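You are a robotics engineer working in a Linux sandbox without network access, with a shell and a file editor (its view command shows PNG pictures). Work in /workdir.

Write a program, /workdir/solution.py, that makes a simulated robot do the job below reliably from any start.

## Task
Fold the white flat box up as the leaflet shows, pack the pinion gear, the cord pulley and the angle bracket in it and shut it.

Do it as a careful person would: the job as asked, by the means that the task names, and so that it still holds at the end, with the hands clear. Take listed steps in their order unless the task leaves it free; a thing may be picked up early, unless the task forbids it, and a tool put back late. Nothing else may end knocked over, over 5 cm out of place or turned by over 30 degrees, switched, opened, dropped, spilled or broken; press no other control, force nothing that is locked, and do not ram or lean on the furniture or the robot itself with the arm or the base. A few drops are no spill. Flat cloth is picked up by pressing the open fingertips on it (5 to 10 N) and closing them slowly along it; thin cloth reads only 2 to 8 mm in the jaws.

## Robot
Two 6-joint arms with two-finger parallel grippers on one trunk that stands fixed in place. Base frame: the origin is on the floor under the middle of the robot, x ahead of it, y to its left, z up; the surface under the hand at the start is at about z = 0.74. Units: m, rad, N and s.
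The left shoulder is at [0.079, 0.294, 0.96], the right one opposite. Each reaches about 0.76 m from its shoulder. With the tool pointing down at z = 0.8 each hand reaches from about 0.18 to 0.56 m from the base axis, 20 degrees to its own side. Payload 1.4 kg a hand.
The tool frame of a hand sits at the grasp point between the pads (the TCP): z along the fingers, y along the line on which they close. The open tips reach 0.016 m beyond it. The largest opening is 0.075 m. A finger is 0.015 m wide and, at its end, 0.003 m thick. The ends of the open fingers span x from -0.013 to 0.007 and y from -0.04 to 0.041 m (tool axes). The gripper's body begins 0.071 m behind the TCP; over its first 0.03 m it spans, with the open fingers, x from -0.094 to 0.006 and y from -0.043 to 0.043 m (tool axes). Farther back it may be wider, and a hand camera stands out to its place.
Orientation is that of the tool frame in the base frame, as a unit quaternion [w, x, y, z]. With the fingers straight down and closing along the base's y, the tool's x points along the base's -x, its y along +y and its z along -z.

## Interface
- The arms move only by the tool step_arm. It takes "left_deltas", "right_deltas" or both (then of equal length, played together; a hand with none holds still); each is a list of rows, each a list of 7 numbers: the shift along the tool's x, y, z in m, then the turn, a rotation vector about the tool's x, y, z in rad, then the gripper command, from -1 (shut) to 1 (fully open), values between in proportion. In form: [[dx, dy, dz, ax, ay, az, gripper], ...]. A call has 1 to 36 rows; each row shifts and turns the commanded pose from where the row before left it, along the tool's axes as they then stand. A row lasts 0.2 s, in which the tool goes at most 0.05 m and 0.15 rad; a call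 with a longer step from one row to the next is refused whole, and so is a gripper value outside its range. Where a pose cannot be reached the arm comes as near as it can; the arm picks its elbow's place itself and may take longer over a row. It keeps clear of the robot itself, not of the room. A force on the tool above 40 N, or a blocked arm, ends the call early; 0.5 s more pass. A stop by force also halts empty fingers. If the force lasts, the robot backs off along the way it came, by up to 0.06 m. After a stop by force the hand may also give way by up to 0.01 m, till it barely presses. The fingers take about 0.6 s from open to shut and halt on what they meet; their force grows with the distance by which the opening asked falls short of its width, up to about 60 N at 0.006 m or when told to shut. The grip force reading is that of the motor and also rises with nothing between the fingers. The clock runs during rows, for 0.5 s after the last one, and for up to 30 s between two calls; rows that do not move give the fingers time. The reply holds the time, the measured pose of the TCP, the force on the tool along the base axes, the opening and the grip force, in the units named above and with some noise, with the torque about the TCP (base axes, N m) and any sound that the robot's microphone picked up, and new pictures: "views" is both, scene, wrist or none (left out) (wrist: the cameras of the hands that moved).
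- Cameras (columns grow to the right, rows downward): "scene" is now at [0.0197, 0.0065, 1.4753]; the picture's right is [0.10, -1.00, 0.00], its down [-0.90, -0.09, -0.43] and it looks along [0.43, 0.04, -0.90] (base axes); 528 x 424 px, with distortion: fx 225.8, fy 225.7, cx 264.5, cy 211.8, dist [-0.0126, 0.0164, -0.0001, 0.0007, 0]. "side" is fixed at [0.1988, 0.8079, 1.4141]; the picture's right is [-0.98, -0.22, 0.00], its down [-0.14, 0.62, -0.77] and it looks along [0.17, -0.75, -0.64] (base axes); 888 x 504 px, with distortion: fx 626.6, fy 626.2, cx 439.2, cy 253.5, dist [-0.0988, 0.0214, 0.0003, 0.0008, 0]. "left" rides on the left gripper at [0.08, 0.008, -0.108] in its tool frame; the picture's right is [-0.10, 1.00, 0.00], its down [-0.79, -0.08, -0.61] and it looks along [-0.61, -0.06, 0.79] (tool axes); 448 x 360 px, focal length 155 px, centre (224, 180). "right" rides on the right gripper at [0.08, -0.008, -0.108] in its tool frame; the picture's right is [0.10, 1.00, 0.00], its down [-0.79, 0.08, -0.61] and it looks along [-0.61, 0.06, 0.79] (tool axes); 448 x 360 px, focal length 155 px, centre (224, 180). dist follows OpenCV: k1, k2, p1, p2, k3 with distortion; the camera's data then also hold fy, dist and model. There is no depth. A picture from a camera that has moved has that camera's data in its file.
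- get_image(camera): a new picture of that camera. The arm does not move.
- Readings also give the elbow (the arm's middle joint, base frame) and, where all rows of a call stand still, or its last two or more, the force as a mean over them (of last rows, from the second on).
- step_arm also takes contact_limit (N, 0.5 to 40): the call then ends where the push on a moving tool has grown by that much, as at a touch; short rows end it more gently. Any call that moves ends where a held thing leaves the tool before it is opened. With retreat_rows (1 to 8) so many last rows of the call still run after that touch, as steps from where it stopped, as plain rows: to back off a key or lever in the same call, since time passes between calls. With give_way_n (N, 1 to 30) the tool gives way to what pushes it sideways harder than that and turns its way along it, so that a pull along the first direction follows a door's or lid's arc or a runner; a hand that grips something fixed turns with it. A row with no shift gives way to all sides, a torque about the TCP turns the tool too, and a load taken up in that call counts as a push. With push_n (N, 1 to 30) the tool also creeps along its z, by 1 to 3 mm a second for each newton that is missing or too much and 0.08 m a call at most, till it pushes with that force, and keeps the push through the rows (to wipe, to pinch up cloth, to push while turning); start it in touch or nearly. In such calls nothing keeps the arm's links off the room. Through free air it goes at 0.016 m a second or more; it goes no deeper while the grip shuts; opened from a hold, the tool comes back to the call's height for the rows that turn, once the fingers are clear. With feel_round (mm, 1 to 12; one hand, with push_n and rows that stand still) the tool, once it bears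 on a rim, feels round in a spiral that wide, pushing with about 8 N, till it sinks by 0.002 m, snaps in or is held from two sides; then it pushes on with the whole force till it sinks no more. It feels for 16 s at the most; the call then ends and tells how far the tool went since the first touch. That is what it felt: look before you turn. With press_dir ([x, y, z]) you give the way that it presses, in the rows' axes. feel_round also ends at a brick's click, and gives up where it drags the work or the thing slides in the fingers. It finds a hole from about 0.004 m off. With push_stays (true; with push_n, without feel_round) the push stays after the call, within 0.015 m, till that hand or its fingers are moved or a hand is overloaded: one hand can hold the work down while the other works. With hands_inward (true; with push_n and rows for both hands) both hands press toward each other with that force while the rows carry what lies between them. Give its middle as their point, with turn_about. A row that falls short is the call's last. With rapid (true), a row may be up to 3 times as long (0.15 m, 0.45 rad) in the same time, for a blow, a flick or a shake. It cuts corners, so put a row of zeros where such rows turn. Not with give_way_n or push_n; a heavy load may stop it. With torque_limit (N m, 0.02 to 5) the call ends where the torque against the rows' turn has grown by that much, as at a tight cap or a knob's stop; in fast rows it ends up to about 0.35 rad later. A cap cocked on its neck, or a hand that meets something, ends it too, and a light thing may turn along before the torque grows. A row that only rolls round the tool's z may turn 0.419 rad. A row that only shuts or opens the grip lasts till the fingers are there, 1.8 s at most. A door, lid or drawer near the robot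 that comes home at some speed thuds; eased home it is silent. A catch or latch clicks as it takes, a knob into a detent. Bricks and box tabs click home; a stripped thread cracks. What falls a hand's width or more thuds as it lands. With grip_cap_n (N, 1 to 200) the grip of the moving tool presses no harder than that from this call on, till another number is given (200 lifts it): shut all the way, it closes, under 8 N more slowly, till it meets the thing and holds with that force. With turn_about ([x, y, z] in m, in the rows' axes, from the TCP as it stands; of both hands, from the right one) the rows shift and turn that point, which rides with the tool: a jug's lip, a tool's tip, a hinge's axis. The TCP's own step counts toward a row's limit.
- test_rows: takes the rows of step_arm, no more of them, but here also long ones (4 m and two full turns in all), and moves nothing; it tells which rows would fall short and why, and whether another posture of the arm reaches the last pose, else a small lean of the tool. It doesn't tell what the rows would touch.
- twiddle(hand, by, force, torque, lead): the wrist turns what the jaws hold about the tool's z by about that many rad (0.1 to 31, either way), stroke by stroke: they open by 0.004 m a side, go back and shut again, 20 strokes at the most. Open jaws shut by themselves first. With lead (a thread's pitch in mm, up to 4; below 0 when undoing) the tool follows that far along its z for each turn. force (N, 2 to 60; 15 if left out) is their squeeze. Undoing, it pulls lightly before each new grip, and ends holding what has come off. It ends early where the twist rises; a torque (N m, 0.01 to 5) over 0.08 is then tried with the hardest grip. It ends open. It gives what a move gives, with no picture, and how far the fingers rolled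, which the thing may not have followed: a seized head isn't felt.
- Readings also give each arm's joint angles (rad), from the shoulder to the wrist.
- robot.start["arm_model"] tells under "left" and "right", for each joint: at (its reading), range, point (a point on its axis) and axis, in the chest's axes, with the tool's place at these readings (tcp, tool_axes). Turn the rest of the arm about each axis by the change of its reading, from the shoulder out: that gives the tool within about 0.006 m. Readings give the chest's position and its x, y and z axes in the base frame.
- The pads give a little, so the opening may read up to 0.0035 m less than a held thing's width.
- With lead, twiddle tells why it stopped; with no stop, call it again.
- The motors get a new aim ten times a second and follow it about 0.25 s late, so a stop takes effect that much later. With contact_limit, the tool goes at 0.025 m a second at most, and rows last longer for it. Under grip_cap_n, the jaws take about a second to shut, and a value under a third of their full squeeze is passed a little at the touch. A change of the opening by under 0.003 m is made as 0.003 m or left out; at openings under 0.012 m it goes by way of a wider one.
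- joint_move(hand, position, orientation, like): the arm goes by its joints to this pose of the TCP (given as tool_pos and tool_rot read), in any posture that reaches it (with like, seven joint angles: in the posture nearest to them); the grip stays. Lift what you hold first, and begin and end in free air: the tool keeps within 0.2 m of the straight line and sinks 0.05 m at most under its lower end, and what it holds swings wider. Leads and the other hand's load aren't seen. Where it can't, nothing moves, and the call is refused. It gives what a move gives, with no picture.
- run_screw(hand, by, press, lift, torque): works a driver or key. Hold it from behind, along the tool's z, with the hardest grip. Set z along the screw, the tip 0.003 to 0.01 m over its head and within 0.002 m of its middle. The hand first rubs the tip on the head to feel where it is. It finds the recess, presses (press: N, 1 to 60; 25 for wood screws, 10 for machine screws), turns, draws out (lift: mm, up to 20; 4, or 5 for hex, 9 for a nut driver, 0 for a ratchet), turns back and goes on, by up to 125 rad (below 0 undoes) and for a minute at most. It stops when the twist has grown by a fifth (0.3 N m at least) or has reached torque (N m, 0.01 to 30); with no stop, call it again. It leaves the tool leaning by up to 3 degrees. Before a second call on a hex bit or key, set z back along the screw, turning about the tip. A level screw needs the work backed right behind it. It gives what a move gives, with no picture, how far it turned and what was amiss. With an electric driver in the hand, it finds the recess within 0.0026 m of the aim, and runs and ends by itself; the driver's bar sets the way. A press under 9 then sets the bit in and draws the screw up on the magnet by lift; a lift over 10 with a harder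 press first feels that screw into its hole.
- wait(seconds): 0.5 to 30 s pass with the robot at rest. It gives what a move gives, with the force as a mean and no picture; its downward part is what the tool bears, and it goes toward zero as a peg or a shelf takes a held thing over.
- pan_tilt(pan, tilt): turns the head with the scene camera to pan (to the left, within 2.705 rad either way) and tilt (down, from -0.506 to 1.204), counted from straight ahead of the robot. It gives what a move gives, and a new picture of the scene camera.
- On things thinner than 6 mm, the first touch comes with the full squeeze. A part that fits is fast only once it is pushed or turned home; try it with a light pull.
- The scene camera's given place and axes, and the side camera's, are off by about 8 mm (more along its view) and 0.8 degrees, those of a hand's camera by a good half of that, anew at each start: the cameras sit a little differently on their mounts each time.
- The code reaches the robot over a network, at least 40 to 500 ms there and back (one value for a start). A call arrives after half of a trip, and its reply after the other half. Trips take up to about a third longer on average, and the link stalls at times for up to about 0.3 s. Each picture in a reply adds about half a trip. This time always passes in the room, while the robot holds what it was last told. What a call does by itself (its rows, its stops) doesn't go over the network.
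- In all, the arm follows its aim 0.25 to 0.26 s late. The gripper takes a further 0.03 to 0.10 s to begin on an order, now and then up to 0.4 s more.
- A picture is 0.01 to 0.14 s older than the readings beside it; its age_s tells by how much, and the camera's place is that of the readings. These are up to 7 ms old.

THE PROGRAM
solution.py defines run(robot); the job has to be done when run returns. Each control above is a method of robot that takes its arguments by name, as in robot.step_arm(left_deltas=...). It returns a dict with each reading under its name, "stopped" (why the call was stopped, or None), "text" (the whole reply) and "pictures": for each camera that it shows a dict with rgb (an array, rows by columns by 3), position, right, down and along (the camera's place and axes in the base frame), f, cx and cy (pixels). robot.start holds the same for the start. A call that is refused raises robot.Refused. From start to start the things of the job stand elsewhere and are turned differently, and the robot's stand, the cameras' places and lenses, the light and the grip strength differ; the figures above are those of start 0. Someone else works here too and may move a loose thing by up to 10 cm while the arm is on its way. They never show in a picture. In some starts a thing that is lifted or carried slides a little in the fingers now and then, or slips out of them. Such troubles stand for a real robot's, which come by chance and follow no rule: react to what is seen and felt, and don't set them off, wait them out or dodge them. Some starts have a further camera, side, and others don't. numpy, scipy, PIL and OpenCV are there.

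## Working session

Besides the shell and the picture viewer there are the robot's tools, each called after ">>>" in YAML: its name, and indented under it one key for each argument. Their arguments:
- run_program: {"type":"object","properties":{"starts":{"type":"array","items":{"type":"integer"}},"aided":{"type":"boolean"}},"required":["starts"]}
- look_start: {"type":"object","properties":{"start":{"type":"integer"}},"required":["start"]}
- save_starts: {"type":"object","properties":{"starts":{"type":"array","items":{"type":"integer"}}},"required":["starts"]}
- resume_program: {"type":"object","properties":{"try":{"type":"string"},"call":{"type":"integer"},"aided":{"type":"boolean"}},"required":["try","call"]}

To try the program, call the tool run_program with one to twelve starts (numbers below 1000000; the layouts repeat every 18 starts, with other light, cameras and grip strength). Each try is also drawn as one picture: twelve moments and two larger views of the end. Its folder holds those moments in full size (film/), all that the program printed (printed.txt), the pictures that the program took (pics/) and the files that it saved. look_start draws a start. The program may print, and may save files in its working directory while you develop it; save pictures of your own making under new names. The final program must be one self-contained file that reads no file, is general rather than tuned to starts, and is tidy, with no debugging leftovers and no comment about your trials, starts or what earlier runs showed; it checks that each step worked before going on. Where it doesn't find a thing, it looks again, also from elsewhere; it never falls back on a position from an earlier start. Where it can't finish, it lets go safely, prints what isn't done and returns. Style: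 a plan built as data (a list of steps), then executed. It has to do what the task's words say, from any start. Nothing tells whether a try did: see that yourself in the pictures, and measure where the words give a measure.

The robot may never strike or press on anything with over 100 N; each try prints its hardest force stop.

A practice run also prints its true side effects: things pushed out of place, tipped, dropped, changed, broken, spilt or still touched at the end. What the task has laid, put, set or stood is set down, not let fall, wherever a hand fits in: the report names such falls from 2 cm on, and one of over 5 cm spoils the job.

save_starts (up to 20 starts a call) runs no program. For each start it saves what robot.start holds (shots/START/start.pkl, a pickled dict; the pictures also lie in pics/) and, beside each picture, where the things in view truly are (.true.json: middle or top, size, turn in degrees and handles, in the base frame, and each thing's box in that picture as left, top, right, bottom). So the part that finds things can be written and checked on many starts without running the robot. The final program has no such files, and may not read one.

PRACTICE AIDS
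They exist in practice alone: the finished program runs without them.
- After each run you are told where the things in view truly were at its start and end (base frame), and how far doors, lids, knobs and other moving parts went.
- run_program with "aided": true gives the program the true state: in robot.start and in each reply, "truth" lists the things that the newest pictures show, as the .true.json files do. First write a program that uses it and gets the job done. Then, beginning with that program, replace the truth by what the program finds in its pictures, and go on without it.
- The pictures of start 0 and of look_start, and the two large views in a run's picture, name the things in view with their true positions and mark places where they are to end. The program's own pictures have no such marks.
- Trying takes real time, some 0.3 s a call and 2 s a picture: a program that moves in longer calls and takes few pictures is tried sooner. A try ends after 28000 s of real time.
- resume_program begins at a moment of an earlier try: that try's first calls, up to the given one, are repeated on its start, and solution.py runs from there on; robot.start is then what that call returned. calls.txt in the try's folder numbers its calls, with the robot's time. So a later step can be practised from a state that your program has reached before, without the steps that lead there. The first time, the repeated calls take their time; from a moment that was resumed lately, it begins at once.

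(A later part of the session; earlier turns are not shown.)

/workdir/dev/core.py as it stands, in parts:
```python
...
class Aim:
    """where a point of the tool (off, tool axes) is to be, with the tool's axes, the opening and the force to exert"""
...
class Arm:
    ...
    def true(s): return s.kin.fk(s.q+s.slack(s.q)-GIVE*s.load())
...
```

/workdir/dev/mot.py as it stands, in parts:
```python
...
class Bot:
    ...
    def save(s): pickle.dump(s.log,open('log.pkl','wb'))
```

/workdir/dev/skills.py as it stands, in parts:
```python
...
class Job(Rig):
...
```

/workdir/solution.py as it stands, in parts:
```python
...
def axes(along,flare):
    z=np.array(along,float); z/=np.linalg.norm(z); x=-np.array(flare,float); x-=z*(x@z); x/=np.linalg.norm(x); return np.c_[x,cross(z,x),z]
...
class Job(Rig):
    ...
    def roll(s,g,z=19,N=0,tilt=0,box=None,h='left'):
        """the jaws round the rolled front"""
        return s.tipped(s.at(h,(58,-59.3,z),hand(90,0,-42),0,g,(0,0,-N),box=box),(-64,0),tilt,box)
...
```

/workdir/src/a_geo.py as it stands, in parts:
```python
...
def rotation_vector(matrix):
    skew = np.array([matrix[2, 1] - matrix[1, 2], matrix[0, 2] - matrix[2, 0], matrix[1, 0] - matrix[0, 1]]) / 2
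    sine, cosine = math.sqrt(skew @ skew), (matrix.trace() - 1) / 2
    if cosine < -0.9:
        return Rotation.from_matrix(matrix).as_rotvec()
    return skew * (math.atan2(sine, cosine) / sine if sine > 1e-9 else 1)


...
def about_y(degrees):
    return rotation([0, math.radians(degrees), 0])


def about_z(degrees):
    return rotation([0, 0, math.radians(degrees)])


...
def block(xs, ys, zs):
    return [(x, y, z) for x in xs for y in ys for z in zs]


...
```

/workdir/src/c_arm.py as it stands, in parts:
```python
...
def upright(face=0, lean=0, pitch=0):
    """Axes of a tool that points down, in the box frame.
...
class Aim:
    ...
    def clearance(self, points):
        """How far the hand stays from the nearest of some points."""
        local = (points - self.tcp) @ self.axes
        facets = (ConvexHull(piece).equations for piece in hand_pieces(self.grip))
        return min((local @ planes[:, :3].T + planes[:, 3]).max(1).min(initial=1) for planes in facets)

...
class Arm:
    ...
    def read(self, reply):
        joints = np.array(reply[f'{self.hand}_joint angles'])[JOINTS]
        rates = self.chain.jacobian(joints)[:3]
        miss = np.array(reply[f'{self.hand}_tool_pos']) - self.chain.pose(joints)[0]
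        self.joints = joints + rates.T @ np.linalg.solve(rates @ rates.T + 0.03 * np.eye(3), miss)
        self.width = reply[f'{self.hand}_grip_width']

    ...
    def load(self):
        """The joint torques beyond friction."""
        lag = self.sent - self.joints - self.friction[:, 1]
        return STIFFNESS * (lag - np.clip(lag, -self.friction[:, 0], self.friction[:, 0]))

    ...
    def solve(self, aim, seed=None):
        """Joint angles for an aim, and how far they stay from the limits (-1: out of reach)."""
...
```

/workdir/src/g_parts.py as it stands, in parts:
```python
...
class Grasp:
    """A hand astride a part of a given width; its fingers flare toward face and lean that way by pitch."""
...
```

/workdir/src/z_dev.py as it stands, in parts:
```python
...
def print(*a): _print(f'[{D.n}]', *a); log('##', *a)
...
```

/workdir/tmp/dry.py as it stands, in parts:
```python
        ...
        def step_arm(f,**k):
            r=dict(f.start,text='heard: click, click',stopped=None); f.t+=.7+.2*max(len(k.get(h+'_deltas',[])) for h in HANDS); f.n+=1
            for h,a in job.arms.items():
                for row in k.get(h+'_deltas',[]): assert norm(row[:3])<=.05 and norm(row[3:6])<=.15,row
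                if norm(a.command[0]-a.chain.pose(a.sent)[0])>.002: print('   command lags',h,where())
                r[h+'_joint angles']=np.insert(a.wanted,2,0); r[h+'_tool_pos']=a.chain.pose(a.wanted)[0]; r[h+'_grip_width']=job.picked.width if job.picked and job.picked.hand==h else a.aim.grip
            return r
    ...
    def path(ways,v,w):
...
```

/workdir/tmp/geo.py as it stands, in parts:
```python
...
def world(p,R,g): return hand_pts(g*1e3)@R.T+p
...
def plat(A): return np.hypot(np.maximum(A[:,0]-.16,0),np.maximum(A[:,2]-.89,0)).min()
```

```bash
cd /workdir; cat src/j_plan.py src/z_dev.py; cat tmp/dry.py
```

```text
# ---------------------------------------------------------------- the plan

Step = namedtuple('Step', 'text skill arguments hinges', defaults=((), ()))
FRONT = ('front wall', 'wall top', 'inner wall')
PLAN = [
    Step('find the flat box', find_box),
    Step("learn the arms' errors", calibrate, (SIGHTS[:3],)),
    Step('set the pinion gear aside', park, ('pinion gear',)),
    Step('set the cord pulley aside', park, ('cord pulley',)),
    Step('set the angle bracket aside', park, ('angle bracket',)),
    Step('bring the box before the robot', bring, (FACING, 0.02, 6)),
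    Step("refine the arms' errors", calibrate, (SIGHTS[2:],)),
    Step('stand the right side up', stand_side, ('right',), ('right side',)),
    Step('stand the left side up', stand_side, ('left',), ('left side',)),
    Step('turn the right ears in', fold_ears, ('right',), ('right back ear', 'right front ear')),
    Step('turn the left ears in', fold_ears, ('left',), ('left back ear', 'left front ear')),
    Step('crease the front', crease_front, (), FRONT),
    Step('roll the front over the ears', roll_front, (), FRONT),
    Step('press the tabs into their slots', seat_tabs, (), FRONT),
    Step('pack the pinion gear', pack, ('pinion gear',)),
    Step('pack the cord pulley', pack, ('cord pulley',)),
    Step('pack the angle bracket', pack, ('angle bracket',)),
    Step('raise the back', raise_back, (), ('back wall',)),
    Step("fold the lid's right wing in", fold_wing, ('right', 25, (0.36, -0.09, 25)), ('right lid wing',)),
    Step("fold the lid's left wing in", fold_wing, ('left', 20, (0.47, -0.09, 10)), ('left lid wing',)),
    Step("fold the lid's flap in", fold_flap, ((0.39, -0.1, -30),), ('lid flap',)),
    Step('shut the lid', shut_lid, ((0.37, -0.02, 0),), ('back wall', 'lid')),
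]
TRIES = 4


def let_go(job):
    """Sets down what is carried, opens the jaws and takes the hands home."""
    grasp = job.picked
    if grasp and job.arms[grasp.hand].width > 0.012:
        job.work({grasp.hand: grasp.aim(job.arms[grasp.hand].aim.place[2] - grasp.aim().place[2])})
        set_down(job, grasp)
    job.picked = job.clasped = None
    ways = {}
    for hand, arm in job.arms.items():
        loose = arm.aim.eased().but(grip=min(OPEN, arm.width + 0.016))
        back = [loose.moved(-depth * loose.axes[:, 2]) for depth in (0.02, 0.045) if loose.place[2] < 0.92]
        ways[hand] = [arm.aim.eased(), loose, loose] + arm.reachable(back)
    job.work(ways, cap=200)
    job.away()


def recover(job, step):
    """Lets go and looks afresh at the box, above all at the hinges that the step works."""
    let_go(job)
    job.parts = {}
    if step.skill is not find_box:
        job.eye.expect({hinge: job.eye.angle(hinge) for hinge in step.hinges}, 40)
        find_box_again(job, 0.01)


def attempt(job, step):
    for tried in range(TRIES):
        try:
            if tried:
                recover(job, step)
            step.skill(job, *step.arguments)
            return True
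        except (Trouble, job.robot.Refused) as trouble:
            print(f'Could not {step.text}: {trouble}')
    return False


def execute(job, steps):
    for i, step in enumerate(steps):
        if not attempt(job, step):
            print('Not done: ' + '; '.join(left.text for left in steps[i:]) + '.')
            try:
                let_go(job)
            except (Trouble, job.robot.Refused) as trouble:
                print(f'Could not take the hands clear: {trouble}')
            return
    print('The box is folded, packed and shut.')


def run(robot):
    execute(Job(robot), PLAN)


# ================================================================ development add-on
import sys, pickle, glob, os, time, traceback
np.set_printoptions(precision=1, suppress=True, linewidth=250)
class D: n = 0; T = {}; shown = {}; clock = 0; job = None; f = None
def log(*a):
    D.f = D.f or open('log.txt', 'w'); D.f.write(' '.join(map(str, a)) + '\n'); D.f.flush()
def short(n): return ''.join(w[0] for w in n.split())
def ints(v): return '[' + ' '.join(str(int(round(x))) for x in v) + ']'
_call = Rig.call
def call(s, control, **k):
    r = _call(s, control, **k); D.n += 1; D.clock = r.get('clock', D.clock)
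    for t in r.get('truth') or []: D.T[t['name'].replace('white flat box ', '')] = dict(t, at=D.n)
    extra = [l for l in r['text'].split('\n') if l and not l.startswith(('clock', 'left_', 'right_', 'chest', 'head', 'left joints', 'right joints', 'truth', 'stops so'))]
    if extra and control != 'get_image': log('   !!', D.n, [e[:150] for e in extra])
    return r
Rig.call = call
def force(a):
    J = a.chain.jacobian(a.joints, a.aim.spot)[:3]; w = 1 / (STIFFNESS * a.friction[:, 0])
    return np.linalg.lstsq(J.T * w[:, None], w * STIFFNESS * (a.sent - a.joints - a.friction[:, 1]), rcond=None)[0]
def truths():
    out = []
    for n, t in D.T.items():
        v = (f"{short(n)}={t['now']:.0f}" if n in HINGES else f"box{ints(np.array(t['centre'][:2]) * 1e3)}{t['yaw']:.0f}" + (f" t{t['tilt']}" if t['tilt'] else '') if n == 'white flat box'
             else f"{n.split()[1]}{ints(np.array(t['centre']) * 1e3)}" if n in PARTS else None)
        key = np.array([t['now']] if n in HINGES else [*np.array(t['centre']) * 1e3, t.get('yaw', 0) * (n not in PARTS)])
        if v and abs(key - D.shown.get(n, 0)).max() >= 1.5: out.append(v); D.shown[n] = key
    return ' '.join(out)
def caller():
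    f = sys._getframe(2)
    while f.f_code.co_name in ('work', 'move', 'look', 'glance', 'both'): f = f.f_back
    return f.f_code.co_name
_move = Rig.move
def move(s, ways, *a, **k):
    _move(s, ways, *a, **k); who = caller()
    if who in SPY and k.get('touch') and D.T: s.call('get_image', camera=SPY[who] or next(iter(ways)))
    B = box_frame(s.eye.pose)[1]
    if who not in ('away', 'calibrate'):
        log(f'{D.n:3d} {who}', *[f"{h[0]}{ints(s.in_box(a.true_place()))}" + (f"F{ints(force(a) @ B)}" if k.get('touch') else '') + f"w{a.width * 1e3:.1f}"
                                 for h, a in s.arms.items() if h in ways], truths())
Rig.move = move
def frozen(job):
    return dict(state=job.eye.state.copy(), doubt=job.eye.doubt.copy(), parts={n: tuple(p) for n, p in job.parts.items()}, clasped=job.clasped, clicks=job.clicks,
                picked=job.picked and dict(job.picked.__dict__), n=D.n, T=dict(D.T), clock=D.clock,
                arms={h: copy.deepcopy({**a.__dict__, 'chain': a.chain.__dict__, 'aim': a.aim.__dict__}) for h, a in job.arms.items()})
def thawed(robot, d):
    job = Job.__new__(Job); job.robot = robot; job.arms = {}; job.clicks = d['clicks']; job.clasped = d['clasped']
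    job.parts = {n: Sighting(*p) for n, p in d['parts'].items()}; job.picked = d['picked'] and Grasp(**d['picked'])
    for h, x in d['arms'].items():
        a = job.arms[h] = Arm.__new__(Arm); a.__dict__ = dict(x); a.chain = Chain.__new__(Chain); a.chain.__dict__ = x['chain']; a.aim = Aim(**x['aim'])
    job.eye = Tracker.__new__(Tracker); job.eye.rig = job; job.eye.state, job.eye.doubt = d['state'], d['doubt']; D.n, D.T, D.clock = d['n'], d['T'], d['clock']
    return job
_follow = Tracker.follow
def follow(s, name, view, picture, rough=False, needed=0.55):
    who = caller(); before = frozen(s.rig); unsure = [h for h in HINGES if s.spread(h) > 9]; p0 = s.pose; t0 = time.process_time()
    ok = _follow(s, name, view, picture, rough, needed)
    if who == 'locate' and not ok: return ok
    pickle.dump(dict(before, cam=name, rough=rough, picture={k: v for k, v in picture.items() if k != 'rgb'}), open(f'{D.n:03d}.look', 'wb'))
    b = D.T.get('white flat box'); miss = ints((s.pose - [*b['centre'][:2], b['yaw']]) * [1e3, 1e3, 1]) if b else ints(s.pose * [1e3, 1e3, 1])
    hs = [f"{short(h)}~{s.angle(h):.0f}/{s.spread(h):.0f}" + (f"({D.T[h]['now']:.0f})" if h in D.T else '') for h in HINGES
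          if h in unsure or (h in D.T and D.T[h]['at'] == D.n and abs(D.T[h]['now'] - s.angle(h)) > 5)]
    log(f'{D.n:3d}   see {name[0]} {"ok" if ok else "NO"} {s.agreement[0]:.0f}/{s.agreement[1]:.0f} d{ints((s.pose - p0) * [1e3, 1e3, 1])} e{miss}', *hs, truths())
    return ok
Tracker.follow = follow
_feel = Tracker.feel
def feel(s, hand, height):
    log('      dz', hand[0], round((TABLE + height - s.rig.arms[hand].true_place()[2]) * 1e3, 1)); return _feel(s, hand, height)
Tracker.feel = feel
_find = find_part
def find_part(name, view):
    seen = _find(name, view); t = D.T.get(name)
    if seen or sys._getframe(1).f_code.co_name != 'survey':
        log('      part', name.split()[1], seen and f"{ints([seen.x * 1e3, seen.y * 1e3, seen.yaw])} m{seen.match:.2f}", t and ints([t['centre'][0] * 1e3, t['centre'][1] * 1e3, t['yaw']]))
    return seen
_attempt = attempt
def attempt(job, step):
    i = [s.text for s in PLAN].index(step.text); pickle.dump(dict(frozen(job), step=i), open(f'm{i:02d}.state', 'wb')); log(f'== {i} {step.text} (call {D.n}, {D.clock:.0f} s)')
    return _attempt(job, step)
_print = print
def print(*a): _print(f'[{D.n}]', *a); log('##', *a)
def run(robot):
    first = 0
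    if robot.start['clock'] > 1:
        def far(d): return abs(d['clock'] - robot.start['clock']) * .01 + sum(norm(d['arms'][h]['joints'] - np.array(robot.start[f'{h}_joint angles'])[JOINTS]) for h in HANDS)
        d, fn = min(((pickle.load(open(fn, 'rb')), fn) for fn in glob.glob('/workdir/runs/*/m[0-9][0-9].state')), key=lambda x: (round(far(x[0]), 4), x[1], -x[0]['step']))
        job, first = thawed(robot, d), d['step']; log('resumed', fn, round(far(d), 3))
    else:
        job = Job(robot)
    execute(job, PLAN[first:STOP])
    if D.T: job.call('get_image', camera='scene')
    D.shown = {}; log('end', f'{D.clock:.0f} s', truths())
SPY = {}; STOP = None
# kinematic stand-in for the robot: checks reach and clearances and catches typos before a real try
import sys; sys.path.insert(0,'/workdir/tmp'); import geo
import json,glob,pickle,numpy as np,os
exec(''.join(open(f).read() for f in sorted(glob.glob('/workdir/src/[a-j]_*.py'))))
def dry(s,last=None,quiet=False):
    T={t['name']:t for p in glob.glob(f'/workdir/shots/{s}/pics/*.true.json') for t in json.load(open(p))['things']}
    P={n:[*T[n]['centre'][:2],T[n]['yaw']] for n in PARTS}
    class Fake:
        class Refused(Exception): pass
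        def __init__(f): f.start=pickle.load(open(f'/workdir/shots/{s}/start.pkl','rb')); f.t=0; f.n=0; f.pics=0
        def step_arm(f,**k):
            r=dict(f.start,text='heard: click, click',stopped=None); f.t+=.7+.2*max(len(k.get(h+'_deltas',[])) for h in HANDS); f.n+=1
            for h,a in job.arms.items():
                for row in k.get(h+'_deltas',[]): assert norm(row[:3])<=.05 and norm(row[3:6])<=.15,row
                if norm(a.command[0]-a.chain.pose(a.sent)[0])>.002: print('   command lags',h,where())
                r[h+'_joint angles']=np.insert(a.wanted,2,0); r[h+'_tool_pos']=a.chain.pose(a.wanted)[0]; r[h+'_grip_width']=job.picked.width if job.picked and job.picked.hand==h else a.aim.grip
            return r
        def wait(f,seconds): f.t+=seconds; return f.step_arm(left_deltas=[])
    def where():
        f=sys._getframe(1)
        while f.f_code.co_name in ('path','move','work','play','call','step_arm','<dictcomp>'): f=f.f_back
        return f'{f.f_code.co_name}:{f.f_lineno}'
    fk=Fake(); job=Job(fk); eye=job.eye
    def view(n): fk.pics+=1; return None,None
    def follow(*a,**k):
        for h in HINGES: eye.expect({h:eye.angle(h)},1)
        if eye.angle('lid')==69 and 0: pass
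        return True
    def locate(*a): b=T['white flat box']; eye.expect_at([*b['centre'][:2],b['yaw']]); return True
    eye.view=view; eye.follow=follow; eye.locate=locate; eye.sight_fingertips=eye.feel=lambda *a:None
    def grip(h,n,least=1,most=4.5):
        if n in PARTS and not job.picked: job.arms[h].width=sys._getframe(1).f_locals['grasp'].width; job.last=(n,sys._getframe(1).f_locals['grasp'])
    job.check_grip=grip
    t0=tuck0
    globals()['tuck_flap']=lambda *a:t0(*a) or True
    for a in job.arms.values(): a.learn_friction=lambda b:None
    G=globals(); G['find_part']=lambda n,v:Sighting(*P[n],.95)
    def put(j,g,floor=0.):
        n,g0=job.last; d=g.face-g0.face; o=about_z(d)[:2,:2]@[P[n][0]-g0.x,P[n][1]-g0.y]; P[n]=[g.x+o[0],g.y+o[1],wrap(P[n][2]+d)]
        print(f'   {n}: {g0.hand} face {g0.face:.0f} pitch {g0.pitch} w{g0.width*1e3:.0f} -> {g.x:.3f} {g.y:.3f} face {g.face:.0f}'); put0(j,g,floor)
    G['set_down']=put
    def path(ways,v,w):
        rows=Rig.path(job,ways,v,w); m=[9]*5
        for _,row in rows:
            W=[]; C=[]
            for h,A in job.arms.items():
                q,a=row.get(h,(A.wanted,A.aim)); pose=lambda q:A.chain.pose(q+A.slack(q)); W.append(geo.world(*pose(q),a.grip))
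                C.append(geo.world(*pose(q+A.chain.jacobian(q).T@np.r_[a.force,cross(a.axes@a.spot+a.lever,a.force)]/STIFFNESS),a.grip))
            m=np.minimum(m,[geo.gap(*W),min(map(geo.plat,W+C)),min(w[60:,2].min() for w in W)-.74,min(geo.gap(*C),geo.gap(C[0],W[1]),geo.gap(W[0],C[1])),min((.61+(w[:,2]-.74)*.577-w[:,0]).min() for w in W)])
        if m[0]<.035 or m[3]<.028 or m[1]<.022 or m[2]<.007 or m[4]<.012: print('   tight hands/platform/table/commanded/leaflet',np.round(m*1e3),where())
        return rows
    job.path=path
    for step in PLAN[:last]:
        try: step.skill(job,*step.arguments)
        except Trouble as e:
            import traceback; print(s,'TROUBLE',step.text,e,[f'{f.name}:{f.lineno}' for f in traceback.extract_tb(e.__traceback__)][1:5]); recover(job,step); return
        if not quiet: print(f'{step.text} {fk.t:.0f}s {fk.n} calls {fk.pics} pics')
    print(s,'ok',round(fk.t))
put0=set_down; tuck0=tuck_flap
if sys.argv[1]=='all':
    for s in range(int(sys.argv[3]),18,2): dry(s,int(sys.argv[2]),True)
else: dry(int(sys.argv[1]))
```

```bash
cd /workdir; cat tmp/geo.py; ls runs | tail -5; ls shots; grep -n "def grasp\|def pick" -A25 dev/skills.py | head -80
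```

```text
# hand shape as points, for clearance checks in the dry run
import numpy as np
from scipy.spatial import cKDTree
def _box(lo,hi,n=5): return np.stack(np.meshgrid(*[np.linspace(a,b,max(2,int((b-a)/12)+1)) for a,b in zip(lo,hi)]),-1).reshape(-1,3)
def hand_pts(g):
    P=[]
    for z in np.arange(16.5,-72,-6):
        x0=np.interp(-z,[-16.5,6,26,45,71],[-4,-24,-45,-90,-94]); t=np.interp(-z,[-16.5,8,45,71],[2.5,7,24,24])
        for x in np.linspace(x0,5,max(2,int((5-x0)/10))):
            for y in (0,t): P+=[(x,min(g/2+y,max(43,g/2+3)),z),(x,-min(g/2+y,max(43,g/2+3)),z)]
    return np.vstack([P,_box((-94,-46,-101),(6,46,-71)),_box((-76,-32,-215),(-12,32,-101)),_box((72,-19,-128),(98,19,-102)),_box((0,-8,-135),(72,8,-120))])*1e-3
def world(p,R,g): return hand_pts(g*1e3)@R.T+p
def gap(A,B): return cKDTree(A).query(B)[0].min()
def plat(A): return np.hypot(np.maximum(A[:,0]-.16,0),np.maximum(A[:,2]-.89,0)).min()
056_start5
057_start5
058_start5
059_start5
060_start5
0
1
10
11
12
13
14
15
16
17
2
3
4
5
6
7
8
9
```

```bash
cd /workdir; cat > tmp/t1.py <<'E'
import sys; sys.path.insert(0,'/workdir/tmp'); import geo
import json,glob,pickle,numpy as np,os
exec(''.join(open(f).read() for f in sorted(glob.glob('/workdir/src/[a-j]_*.py'))))
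class F: start=pickle.load(open('/workdir/shots/1/start.pkl','rb'))
job=Job(F)
for s in range(18):
    T={t['name']:t for p in glob.glob(f'/workdir/shots/{s}/pics/*.true.json') for t in json.load(open(p))['things']}
    print(s,[(np.round(T[n]['centre'][:2],3).tolist(),round(T[n]['yaw'])) for n in ['white flat box',*PARTS]])
for x,y,faces in ((.197,-.146,(46,-44)),(.203,-.077,(73,-17,-107)),(.202,-.224,(0,))):
    for face in faces:
        for pitch in (0,12,24,30,33):
            g=Grasp('right',x,y,face,pitch,.0275); a=g.aim(0,.022)
            W=geo.world(a.tcp,a.axes,a.grip)
            print(x,y,face,pitch,'margin %.2f %.2f'%(job.arms['right'].solve(a)[1],job.arms['right'].solve(g.aim(CARRYING,.022))[1]),'clear %.0f geo %.0f table %.0f'%(a.clearance(PLATFORM)*1e3,geo.plat(W)*1e3,(W[60:,2].min()-.74)*1e3))
E
python3 tmp/t1.py
```

```text
0 [([0.394, 0.121], -105), ([0.246, 0.295], 155), ([0.327, -0.13], 113), ([0.496, -0.062], 154)]
1 [([0.288, 0.094], -93), ([0.313, 0.309], -137), ([0.418, -0.144], -120), ([0.197, -0.146], 46)]
2 [([0.371, 0.045], -41), ([0.508, 0.324], 176), ([0.529, -0.224], -82), ([0.493, -0.14], -15)]
3 [([0.267, -0.029], -87), ([0.227, 0.149], 125), ([0.456, -0.229], 32), ([0.215, -0.227], -165)]
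4 [([0.367, 0.046], -106), ([0.262, 0.26], 154), ([0.373, -0.184], 93), ([0.271, -0.148], 12)]
5 [([0.326, -0.022], -68), ([0.318, 0.199], 121), ([0.202, -0.224], 76), ([0.3, -0.235], 76)]
6 [([0.321, 0.126], -94), ([0.254, 0.312], 0), ([0.334, -0.133], -103), ([0.203, -0.077], -107)]
7 [([0.405, -0.035], -72), ([0.261, 0.198], 120), ([0.422, -0.251], -30), ([0.298, -0.209], -119)]
8 [([0.438, -0.009], -114), ([0.284, 0.156], -149), ([0.433, -0.247], 110), ([0.324, -0.347], -70)]
9 [([0.38, -0.029], -101), ([0.405, 0.187], -20), ([0.406, -0.218], -96), ([0.34, -0.349], -107)]
10 [([0.445, -0.141], -3), ([0.307, 0.138], 80), ([0.305, -0.295], 50), ([0.47, -0.345], -133)]
11 [([0.366, 0.115], -93), ([0.287, 0.308], -7), ([0.269, -0.054], -51), ([0.289, -0.119], 85)]
12 [([0.276, -0.071], -94), ([0.463, 0.113], 81), ([0.382, -0.277], -163), ([0.238, -0.252], 166)]
13 [([0.365, 0.139], -126), ([0.446, 0.39], 56), ([0.454, -0.157], -17), ([0.274, -0.168], -115)]
14 [([0.344, -0.122], -90), ([0.342, 0.173], -16), ([0.236, -0.298], -31), ([0.431, -0.3], 9)]
15 [([0.294, -0.026], -86), ([0.369, 0.164], -37), ([0.476, -0.221], -119), ([0.303, -0.24], -3)]
16 [([0.347, 0.117], -76), ([0.355, 0.315], -12), ([0.304, -0.167], -79), ([0.405, -0.086], -114)]
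17 [([0.382, -0.129], -85), ([0.359, 0.118], 151), ([0.586, -0.293], -74), ([0.459, -0.314], -173)]
0.197 -0.146 46 0 margin 0.61 0.67 clear -8 geo 0 table 38
0.197 -0.146 46 12 margin 0.83 0.74 clear -12 geo 0 table 33
0.197 -0.146 46 24 margin 0.69 0.53 clear -2 geo 1 table 23
0.197 -0.146 46 30 margin 0.57 0.43 clear 5 geo 6 table 13
0.197 -0.146 46 33 margin 0.51 0.37 clear 9 geo 11 table 7
0.197 -0.146 -44 0 margin 0.44 0.50 clear -11 geo 0 table 38
0.197 -0.146 -44 12 margin 0.48 0.54 clear -12 geo 0 table 33
0.197 -0.146 -44 24 margin 0.57 0.60 clear -1 geo 0 table 23
0.197 -0.146 -44 30 margin 0.62 0.64 clear 5 geo 6 table 13
0.197 -0.146 -44 33 margin 0.65 0.66 clear 10 geo 10 table 7
0.203 -0.077 73 0 margin 0.86 0.89 clear -3 geo 0 table 38
0.203 -0.077 73 12 margin 0.81 0.64 clear 0 geo 2 table 33
0.203 -0.077 73 24 margin 0.54 0.40 clear 2 geo 6 table 23
0.203 -0.077 73 30 margin 0.41 0.28 clear 3 geo 7 table 13
0.203 -0.077 73 33 margin 0.34 0.22 clear 3 geo 7 table 7
0.203 -0.077 -17 0 margin 0.74 0.79 clear -6 geo 0 table 38
0.203 -0.077 -17 12 margin 0.84 0.83 clear -5 geo 0 table 33
0.203 -0.077 -17 24 margin 0.88 0.72 clear -0 geo 2 table 23
0.203 -0.077 -17 30 margin 0.80 0.65 clear 9 geo 11 table 13
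0.203 -0.077 -17 33 margin 0.76 0.61 clear 14 geo 18 table 7
0.203 -0.077 -107 0 margin -0.75 -0.75 clear -14 geo 0 table 38
0.203 -0.077 -107 12 margin -0.70 -0.70 clear -16 geo 0 table 33
0.203 -0.077 -107 24 margin -0.65 -0.65 clear -22 geo 0 table 23
0.203 -0.077 -107 30 margin -0.63 -0.63 clear -27 geo 0 table 13
0.203 -0.077 -107 33 margin -0.63 -0.63 clear -30 geo 0 table 7
0.202 -0.224 0 0 margin 0.40 0.47 clear 0 geo 0 table 38
0.202 -0.224 0 12 margin 0.59 0.64 clear 2 geo 0 table 33
0.202 -0.224 0 24 margin 0.79 0.65 clear 1 geo 2 table 23
0.202 -0.224 0 30 margin 0.74 0.57 clear 11 geo 14 table 13
0.202 -0.224 0 33 margin 0.68 0.52 clear 17 geo 21 table 7
```

```bash
cd /workdir; ls shots/1/pics shots/6/pics; ls shots/*/pics/*side*.png | head; python3 -c "
from PIL import Image
import glob
a=Image.open(glob.glob('shots/1/pics/*scene*.png')[0]); b=Image.open('start0/pics/000_side.png')
c=Image.new('RGB',(a.width+b.width,504)); c.paste(a,(0,0)); c.paste(b,(a.width,0)); c.save('tmp/a.png')"
```

```text
shots/1/pics:
000_left.json
000_left.png
000_left.true.json
000_right.json
000_right.png
000_right.true.json
000_scene.json
000_scene.png
000_scene.true.json
000_side.json
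000_side.png
000_side.true.json

shots/6/pics:
000_left.json
000_left.png
000_left.true.json
000_right.json
000_right.png
000_right.true.json
000_scene.json
000_scene.png
000_scene.true.json
000_side.json
000_side.png
000_side.true.json
shots/0/pics/000_side.png
shots/1/pics/000_side.png
shots/10/pics/000_side.png
shots/11/pics/000_side.png
shots/12/pics/000_side.png
shots/13/pics/000_side.png
shots/14/pics/000_side.png
shots/15/pics/000_side.png
shots/16/pics/000_side.png
shots/17/pics/000_side.png
```

View /workdir/tmp/a.png

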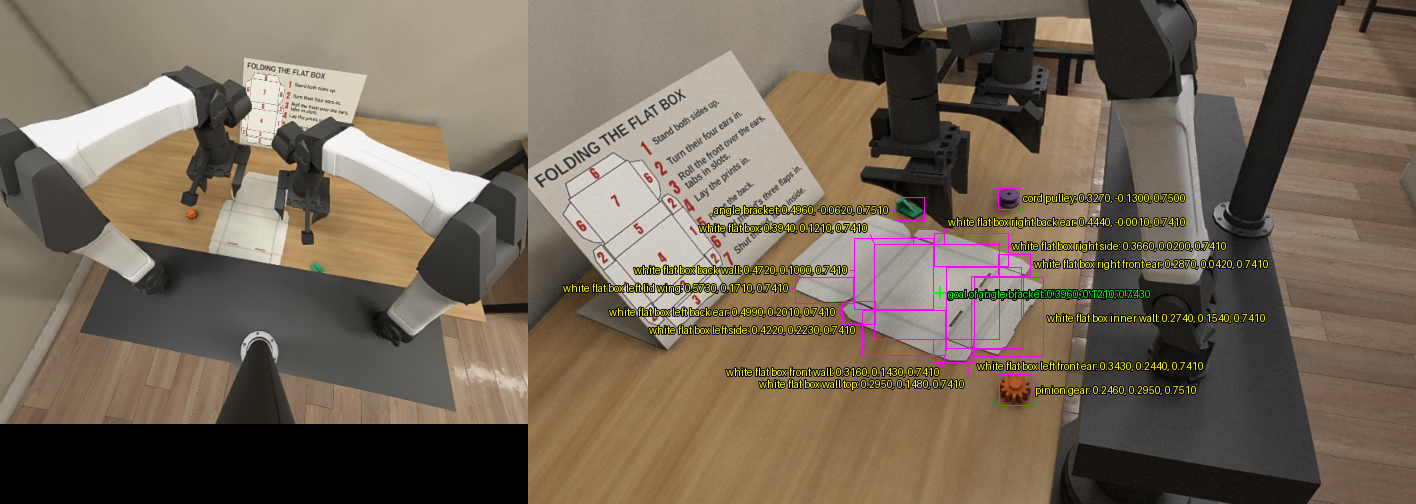

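```bash
cd /workdir; cat src/[a-j]_*.py > solution.py; cat >> solution.py <<'E'
def run(robot):
    job=Job(robot); hand='right'
    p0=np.array(robot.start['right_tool_pos']); R0=Rotation.from_quat(np.roll(robot.start['right_tool_rot'],-1)).as_matrix()
    def probe(axes,y,z,grip,show=False):
        rows=[]; p,R=p0,R0
        xs=np.arange(.27,.135,-.004)
        for x in xs:
            t=np.array([x,y,z])-axes@TIP
            rows.append([*(R.T@(t-p)),*rotation_vector(R.T@axes),2*grip/OPEN-1]); p,R=t,axes
        r=robot.test_rows(right_deltas=[[float(v) for v in w] for w in rows])
        if show: print(r['text'][:700])
        m=re.search(r'rows? (\d+)',r['text'])
        return round(xs[int(m[1])-1]*1e3) if m else r['text'][:60]
    first=True
    for face in (0,-17,46,-44,73,90):
        out=[]
        for tilt in (0,10,20,30,40):
            out.append(probe(about_y(tilt)@about_z(SQUARE+face)@upright(),-.146,.745,.05,first)); first=False
        print('tilt',face,out)
        print('pitch',face,[probe(about_z(SQUARE+face)@upright(0,0,p),-.146,.745,.05) for p in (12,24,33,40)])
    print('z',[(z,probe(about_z(SQUARE+90)@upright(),-.146,z,.05)) for z in (.66,.68,.70,.72,.76,.8,.82,.84,.86,.88,.9,.92)])
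    print('z0',[(z,probe(about_z(SQUARE)@upright(),-.146,z,.05)) for z in (.62,.64,.66,.68,.70,.72,.76,.78,.8,.82)])
E
```

```text
(no output)
```

>>> run_program:
  starts: [1]
  aided: true

```text
start 1: the program ran to its end; ended at 22 s after 76 calls; force stops 0; side effects: none; picture: runs/061_start1/film.png
truly, at the start (base frame, m): white flat box middle [0.288, 0.094, 0.741], turned -93.0 degrees; pinion gear middle [0.313, 0.309, 0.751], turned -137.0 degrees; white flat box inside top [0.29, 0.094, 0.743], turned -93.0 degrees; cord pulley middle [0.418, -0.144, 0.75], turned -120.0 degrees; angle bracket middle [0.197, -0.146, 0.751], turned 46.0 degrees; white flat box right side middle [0.283, -0.011, 0.741], turned to 0.0 degrees (shut 90.0, open 0.0); white flat box right front ear middle [0.202, -0.007, 0.741], turned to 0.0 degrees (shut 90.0, open 0.0); white flat box right back ear middle [0.364, -0.014, 0.741], turned to 0.0 degrees (shut 90.0, open 0.0); white flat box left side middle [0.293, 0.199, 0.741], turned to 0.0 degrees (shut 90.0, open 0.0); white flat box front wall middle [0.207, 0.098, 0.741], turned to -0.0 degrees (shut 90.0, open 0.0); white flat box wall top middle [0.185, 0.099, 0.741], turned to -0.0 degrees (shut 90.0, open 0.0); white flat box back wall middle [0.369, 0.09, 0.741], turned to -0.0 degrees (shut 90.0, open 0.0); white flat box left front ear middle [0.211, 0.202, 0.741], turned to 0.0 degrees (shut 90.0, open 0.0); white flat box left back ear middle [0.373, 0.195, 0.741], turned to 0.0 degrees (shut 90.0, open 0.0); white flat box right lid wing middle [0.443, -0.009, 0.741], turned to 0.0 degrees (shut 90.0, open 0.0); white flat box inner wall middle [0.164, 0.1, 0.741], turned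 to 0.0 degrees (shut 90.0, open 0.0)
truly, at the end (base frame, m): white flat box middle [0.288, 0.094, 0.741], turned -93.0 degrees; pinion gear middle [0.313, 0.309, 0.751], turned -137.0 degrees; white flat box inside top [0.29, 0.094, 0.743], turned -93.0 degrees; cord pulley middle [0.418, -0.144, 0.75], turned -120.0 degrees; angle bracket middle [0.197, -0.146, 0.751], turned 46.0 degrees; white flat box right side middle [0.283, -0.011, 0.741], turned to 0.0 degrees (shut 90.0, open 0.0); white flat box right front ear middle [0.202, -0.007, 0.741], turned to 0.0 degrees (shut 90.0, open 0.0); white flat box right back ear middle [0.364, -0.014, 0.741], turned to 0.0 degrees (shut 90.0, open 0.0); white flat box left side middle [0.293, 0.199, 0.741], turned to 0.0 degrees (shut 90.0, open 0.0); white flat box front wall middle [0.207, 0.098, 0.741], turned to -0.0 degrees (shut 90.0, open 0.0); white flat box wall top middle [0.185, 0.099, 0.741], turned to -0.0 degrees (shut 90.0, open 0.0); white flat box back wall middle [0.369, 0.09, 0.741], turned to -0.0 degrees (shut 90.0, open 0.0); white flat box left front ear middle [0.211, 0.202, 0.741], turned to 0.0 degrees (shut 90.0, open 0.0); white flat box left back ear middle [0.373, 0.195, 0.741], turned to 0.0 degrees (shut 90.0, open 0.0); white flat box right lid wing middle [0.443, -0.009, 0.741], turned to 0.0 degrees (shut 90.0, open 0.0); white flat box inner wall middle [0.164, 0.1, 0.741], turned to 0.0 degrees (shut 90.0, open 0.0)
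truly, parts that move: white flat box right side turns from 90 (shut) to 0 (open) degrees: 0 at the start, 0 to 0 on the way, 0 at the end; white flat box right front ear turns from 90 (shut) to 0 (open) degrees: 0 at the start, 0 to 0 on the way, 0 at the end; white flat box right back ear turns from 90 (shut) to 0 (open) degrees: 0 at the start, 0 to 0 on the way, 0 at the end; white flat box left side turns from 90 (shut) to 0 (open) degrees: 0 at the start, 0 to 0 on the way, 0 at the end; white flat box front wall turns from 90 (shut) to 0 (open) degrees: -0 at the start, -0 to -0 on the way, -0 at the end; white flat box wall top turns from 90 (shut) to 0 (open) degrees: -0 at the start, -0 to -0 on the way, -0 at the end; white flat box back wall turns from 90 (shut) to 0 (open) degrees: -0 at the start, -0 to -0 on the way, -0 at the end; white flat box left front ear turns from 90 (shut) to 0 (open) degrees: 0 at the start, 0 to 0 on the way, 0 at the end
right hand would fall short: row 27, 28, 29, 30, 31, 32, 33, 34 (row 27: the arm would meet the robot's body; short by 0.005 m and 0.0 rad; no clear posture reaches the last pose from here)
tilt 0 [166, 154, 150, 138, 'every row is in reach']
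pitch 0 [154, 146, 'every row is in reach', 'every row is in reach']
tilt -17 [182, 174, 162, 154, 142]
pitch -17 [170, 162, 150, 142]
tilt 46 [210, 194, 182, 174, 166]
pitch 46 [198, 186, 182, 178]
tilt -44 [206, 194, 182, 174, 166]
pitch -44 [194, 186, 178, 174]
tilt 73 [222, 206, 194, 182, 174]
pitch 73 [214, 214, 210, 206]
tilt 90 [222, 210, 194, 186, 178]
pitch 90 [222, 222, 222, 222]
z [(0.66, 186), (0.68, 186), (0.7, 202), (0.72, 222), (0.76, 222), (0.8, 214), (0.82, 206), (0.84, 202), (0.86, 'every row is in reach'), (0.88, 'every row is in reach'), (0.9, 'every row is in reach'), (0.92, 'every row is in reach')]
z0 [(0.62, 158), (0.64, 242), (0.66, 262), (0.68, 262), (0.7, 262), (0.72, 258), (0.76, 166), (0.78, 166), (0.8, 166), (0.82, 166)]
```

```bash
cd /workdir; cat > tmp/t1.py <<'E'
import sys; sys.path.insert(0,'/workdir/tmp'); import geo
import json,glob,pickle,numpy as np,os
exec(''.join(open(f).read() for f in sorted(glob.glob('/workdir/src/[a-j]_*.py'))))
D=[]
tilt={0:[166,154,150,138],-17:[182,174,162,154,142],46:[210,194,182,174,166],-44:[206,194,182,174,166],73:[222,206,194,182,174],90:[222,210,194,186,178]}
pitch={0:[154,146],-17:[170,162,150,142],46:[198,186,182,178],-44:[194,186,178,174],73:[214,214,210,206],90:[222]*4}
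for f in tilt:
    D+=[(about_y(t)@about_z(SQUARE+f)@upright(),x,.745) for t,x in zip((0,10,20,30,40),tilt[f])]
    D+=[(about_z(SQUARE+f)@upright(0,0,p),x,.745) for p,x in zip((12,24,33,40),pitch[f])]
D+=[(about_z(SQUARE+90)@upright(),x,z) for z,x in [(0.66, 186), (0.68, 186), (0.7, 202), (0.72, 222), (0.76, 222), (0.8, 214), (0.82, 206), (0.84, 202)]]
D+=[(about_z(SQUARE)@upright(),x,z) for z,x in [(0.62, 158), (0.64, 242), (0.66, 262), (0.68, 262), (0.7, 262), (0.72, 258), (0.76, 166), (0.78, 166), (0.8, 166), (0.82, 166)]]
for top,bot in ((.84,.79),(.83,.79),(.85,.8)):
    P=np.array(block((0.07,0.1,0.12,0.14,0.15),np.arange(-0.5,0.5,0.005),np.linspace(bot,top,5)))
    print(top,bot,[round(Aim([x*1e-3+.002,-.146,z],a,.05).clearance(P)*1e3) for a,x,z in D])
E
python3 tmp/t1.py
```

```text
0.84 0.79 [12, 8, 11, 8, 9, 10, 12, 13, 9, 9, 6, 10, 11, 8, 6, 17, 14, 12, 10, 9, 15, 12, 13, 13, 16, 14, 11, 11, 11, 13, 13, 11, 11, 21, 18, 17, 13, 12, 17, 21, 20, 18, 25, 24, 21, 20, 18, 25, 25, 25, 25, 6, -7, 5, 25, 25, 23, 22, 25, 22, 6, 16, 16, 16, 12, 12, 12, 12, 12]
0.83 0.79 [12, 8, 11, 8, 9, 10, 12, 13, 9, 9, 6, 10, 11, 8, 6, 17, 13, 12, 10, 9, 14, 13, 13, 13, 16, 14, 11, 11, 11, 13, 13, 11, 11, 21, 18, 17, 13, 12, 17, 20, 20, 19, 25, 25, 21, 20, 18, 25, 25, 25, 25, 6, -7, 5, 25, 25, 26, 25, 28, 22, 6, 16, 16, 16, 12, 12, 12, 12, 12]
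0.85 0.8 [12, 9, 15, 13, 11, 15, 12, 13, 12, 12, 11, 11, 14, 11, 11, 13, 13, 12, 14, 13, 14, 13, 13, 14, 13, 14, 13, 13, 13, 13, 13, 12, 13, 21, 18, 17, 14, 14, 17, 21, 21, 19, 25, 24, 21, 22, 22, 25, 25, 25, 25, 6, 3, 8, 25, 25, 20, 19, 22, 22, 16, 16, 16, 16, 12, 12, 12, 12, 12]
```

```bash
cd /workdir; python3 - <<'E'
s=open('solution.py').read()
s=s.replace("    first=True\n","    first=False; robot.step_arm(right_deltas=[[0,0,0,0,0,0,2*.045/.075-1]]*3)\n").replace("for face in (0,-17,46,-44,73,90):","for face in (20,46,90):").replace(",.05,first)",",.045,first)").replace(",.05) for",",.045) for")
s=s.replace("(.66,.68,.70,.72,.76,.8,.82,.84,.86,.88,.9,.92)","(.845,.85,.855)").replace("(.62,.64,.66,.68,.70,.72,.76,.78,.8,.82)","(.725,.73,.735,.74)")
open('solution.py','w').write(s)
E
```

```text
(no output)
```

>>> run_program:
  starts: [6]

```text
start 6: the program ran to its end; ended at 3 s after 35 calls; force stops 0; side effects: none; picture: runs/062_start6/film.png
truly, at the start (base frame, m): white flat box middle [0.321, 0.126, 0.741], turned -94.0 degrees; pinion gear middle [0.254, 0.312, 0.751], turned 0.0 degrees; white flat box inside top [0.323, 0.126, 0.743], turned -94.0 degrees; cord pulley middle [0.334, -0.133, 0.75], turned -103.0 degrees; angle bracket middle [0.203, -0.077, 0.751], turned -107.0 degrees; white flat box right front ear middle [0.232, 0.027, 0.741], turned to 0.0 degrees (shut 90.0, open 0.0); white flat box right side middle [0.314, 0.021, 0.741], turned to 0.0 degrees (shut 90.0, open 0.0); white flat box left side middle [0.329, 0.231, 0.741], turned to 0.0 degrees (shut 90.0, open 0.0); white flat box left front ear middle [0.247, 0.237, 0.741], turned to 0.0 degrees (shut 90.0, open 0.0); white flat box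 right back ear middle [0.394, 0.016, 0.741], turned to 0.0 degrees (shut 90.0, open 0.0); white flat box front wall middle [0.24, 0.132, 0.741], turned to -0.0 degrees (shut 90.0, open 0.0); white flat box wall top middle [0.219, 0.133, 0.741], turned to -0.0 degrees (shut 90.0, open 0.0); white flat box left back ear middle [0.409, 0.225, 0.741], turned to 0.0 degrees (shut 90.0, open 0.0); white flat box inner wall middle [0.197, 0.135, 0.741], turned to 0.0 degrees (shut 90.0, open 0.0); white flat box back wall middle [0.402, 0.12, 0.741], turned to -0.0 degrees (shut 90.0, open 0.0); white flat box right lid wing middle [0.474, 0.019, 0.741], turned to 0.0 degrees (shut 90.0, open 0.0)
truly, at the end (base frame, m): white flat box middle [0.321, 0.126, 0.741], turned -94.0 degrees; pinion gear middle [0.254, 0.312, 0.751], turned 0.0 degrees; white flat box inside top [0.323, 0.126, 0.743], turned -94.0 degrees; cord pulley middle [0.334, -0.133, 0.75], turned -103.0 degrees; angle bracket middle [0.203, -0.077, 0.751], turned -107.0 degrees; white flat box right front ear middle [0.232, 0.027, 0.741], turned to 0.0 degrees (shut 90.0, open 0.0); white flat box right side middle [0.314, 0.021, 0.741], turned to 0.0 degrees (shut 90.0, open 0.0); white flat box left side middle [0.329, 0.231, 0.741], turned to 0.0 degrees (shut 90.0, open 0.0); white flat box left front ear middle [0.247, 0.237, 0.741], turned to 0.0 degrees (shut 90.0, open 0.0); white flat box right back ear middle [0.394, 0.016, 0.741], turned to 0.0 degrees (shut 90.0, open 0.0); white flat box front wall middle [0.24, 0.132, 0.741], turned to -0.0 degrees (shut 90.0, open 0.0); white flat box wall top middle [0.219, 0.133, 0.741], turned to -0.0 degrees (shut 90.0, open 0.0); white flat box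 left back ear middle [0.409, 0.225, 0.741], turned to 0.0 degrees (shut 90.0, open 0.0); white flat box inner wall middle [0.197, 0.135, 0.741], turned to 0.0 degrees (shut 90.0, open 0.0); white flat box back wall middle [0.402, 0.12, 0.741], turned to -0.0 degrees (shut 90.0, open 0.0); white flat box right lid wing middle [0.474, 0.019, 0.741], turned to 0.0 degrees (shut 90.0, open 0.0)
truly, parts that move: white flat box right front ear turns from 90 (shut) to 0 (open) degrees: 0 at the start, 0 to 0 on the way, 0 at the end; white flat box right side turns from 90 (shut) to 0 (open) degrees: 0 at the start, 0 to 0 on the way, 0 at the end; white flat box left side turns from 90 (shut) to 0 (open) degrees: 0 at the start, 0 to 0 on the way, 0 at the end; white flat box left front ear turns from 90 (shut) to 0 (open) degrees: 0 at the start, 0 to 0 on the way, 0 at the end; white flat box right back ear turns from 90 (shut) to 0 (open) degrees: 0 at the start, 0 to 0 on the way, 0 at the end; white flat box front wall turns from 90 (shut) to 0 (open) degrees: -0 at the start, -0 to -0 on the way, -0 at the end; white flat box wall top turns from 90 (shut) to 0 (open) degrees: -0 at the start, -0 to -0 on the way, -0 at the end; white flat box left back ear turns from 90 (shut) to 0 (open) degrees: 0 at the start, 0 to 0 on the way, 0 at the end
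tilt 20 [182, 170, 158, 154, 142]
pitch 20 [170, 158, 150, 142]
tilt 46 [198, 182, 174, 166, 154]
pitch 46 [186, 178, 170, 166]
tilt 90 [206, 194, 182, 170, 162]
pitch 90 [206, 206, 206, 206]
z [(0.845, 186), (0.85, 186), (0.855, 186)]
z0 [(0.725, 254), (0.73, 254), (0.735, 250), (0.74, 166)]
```

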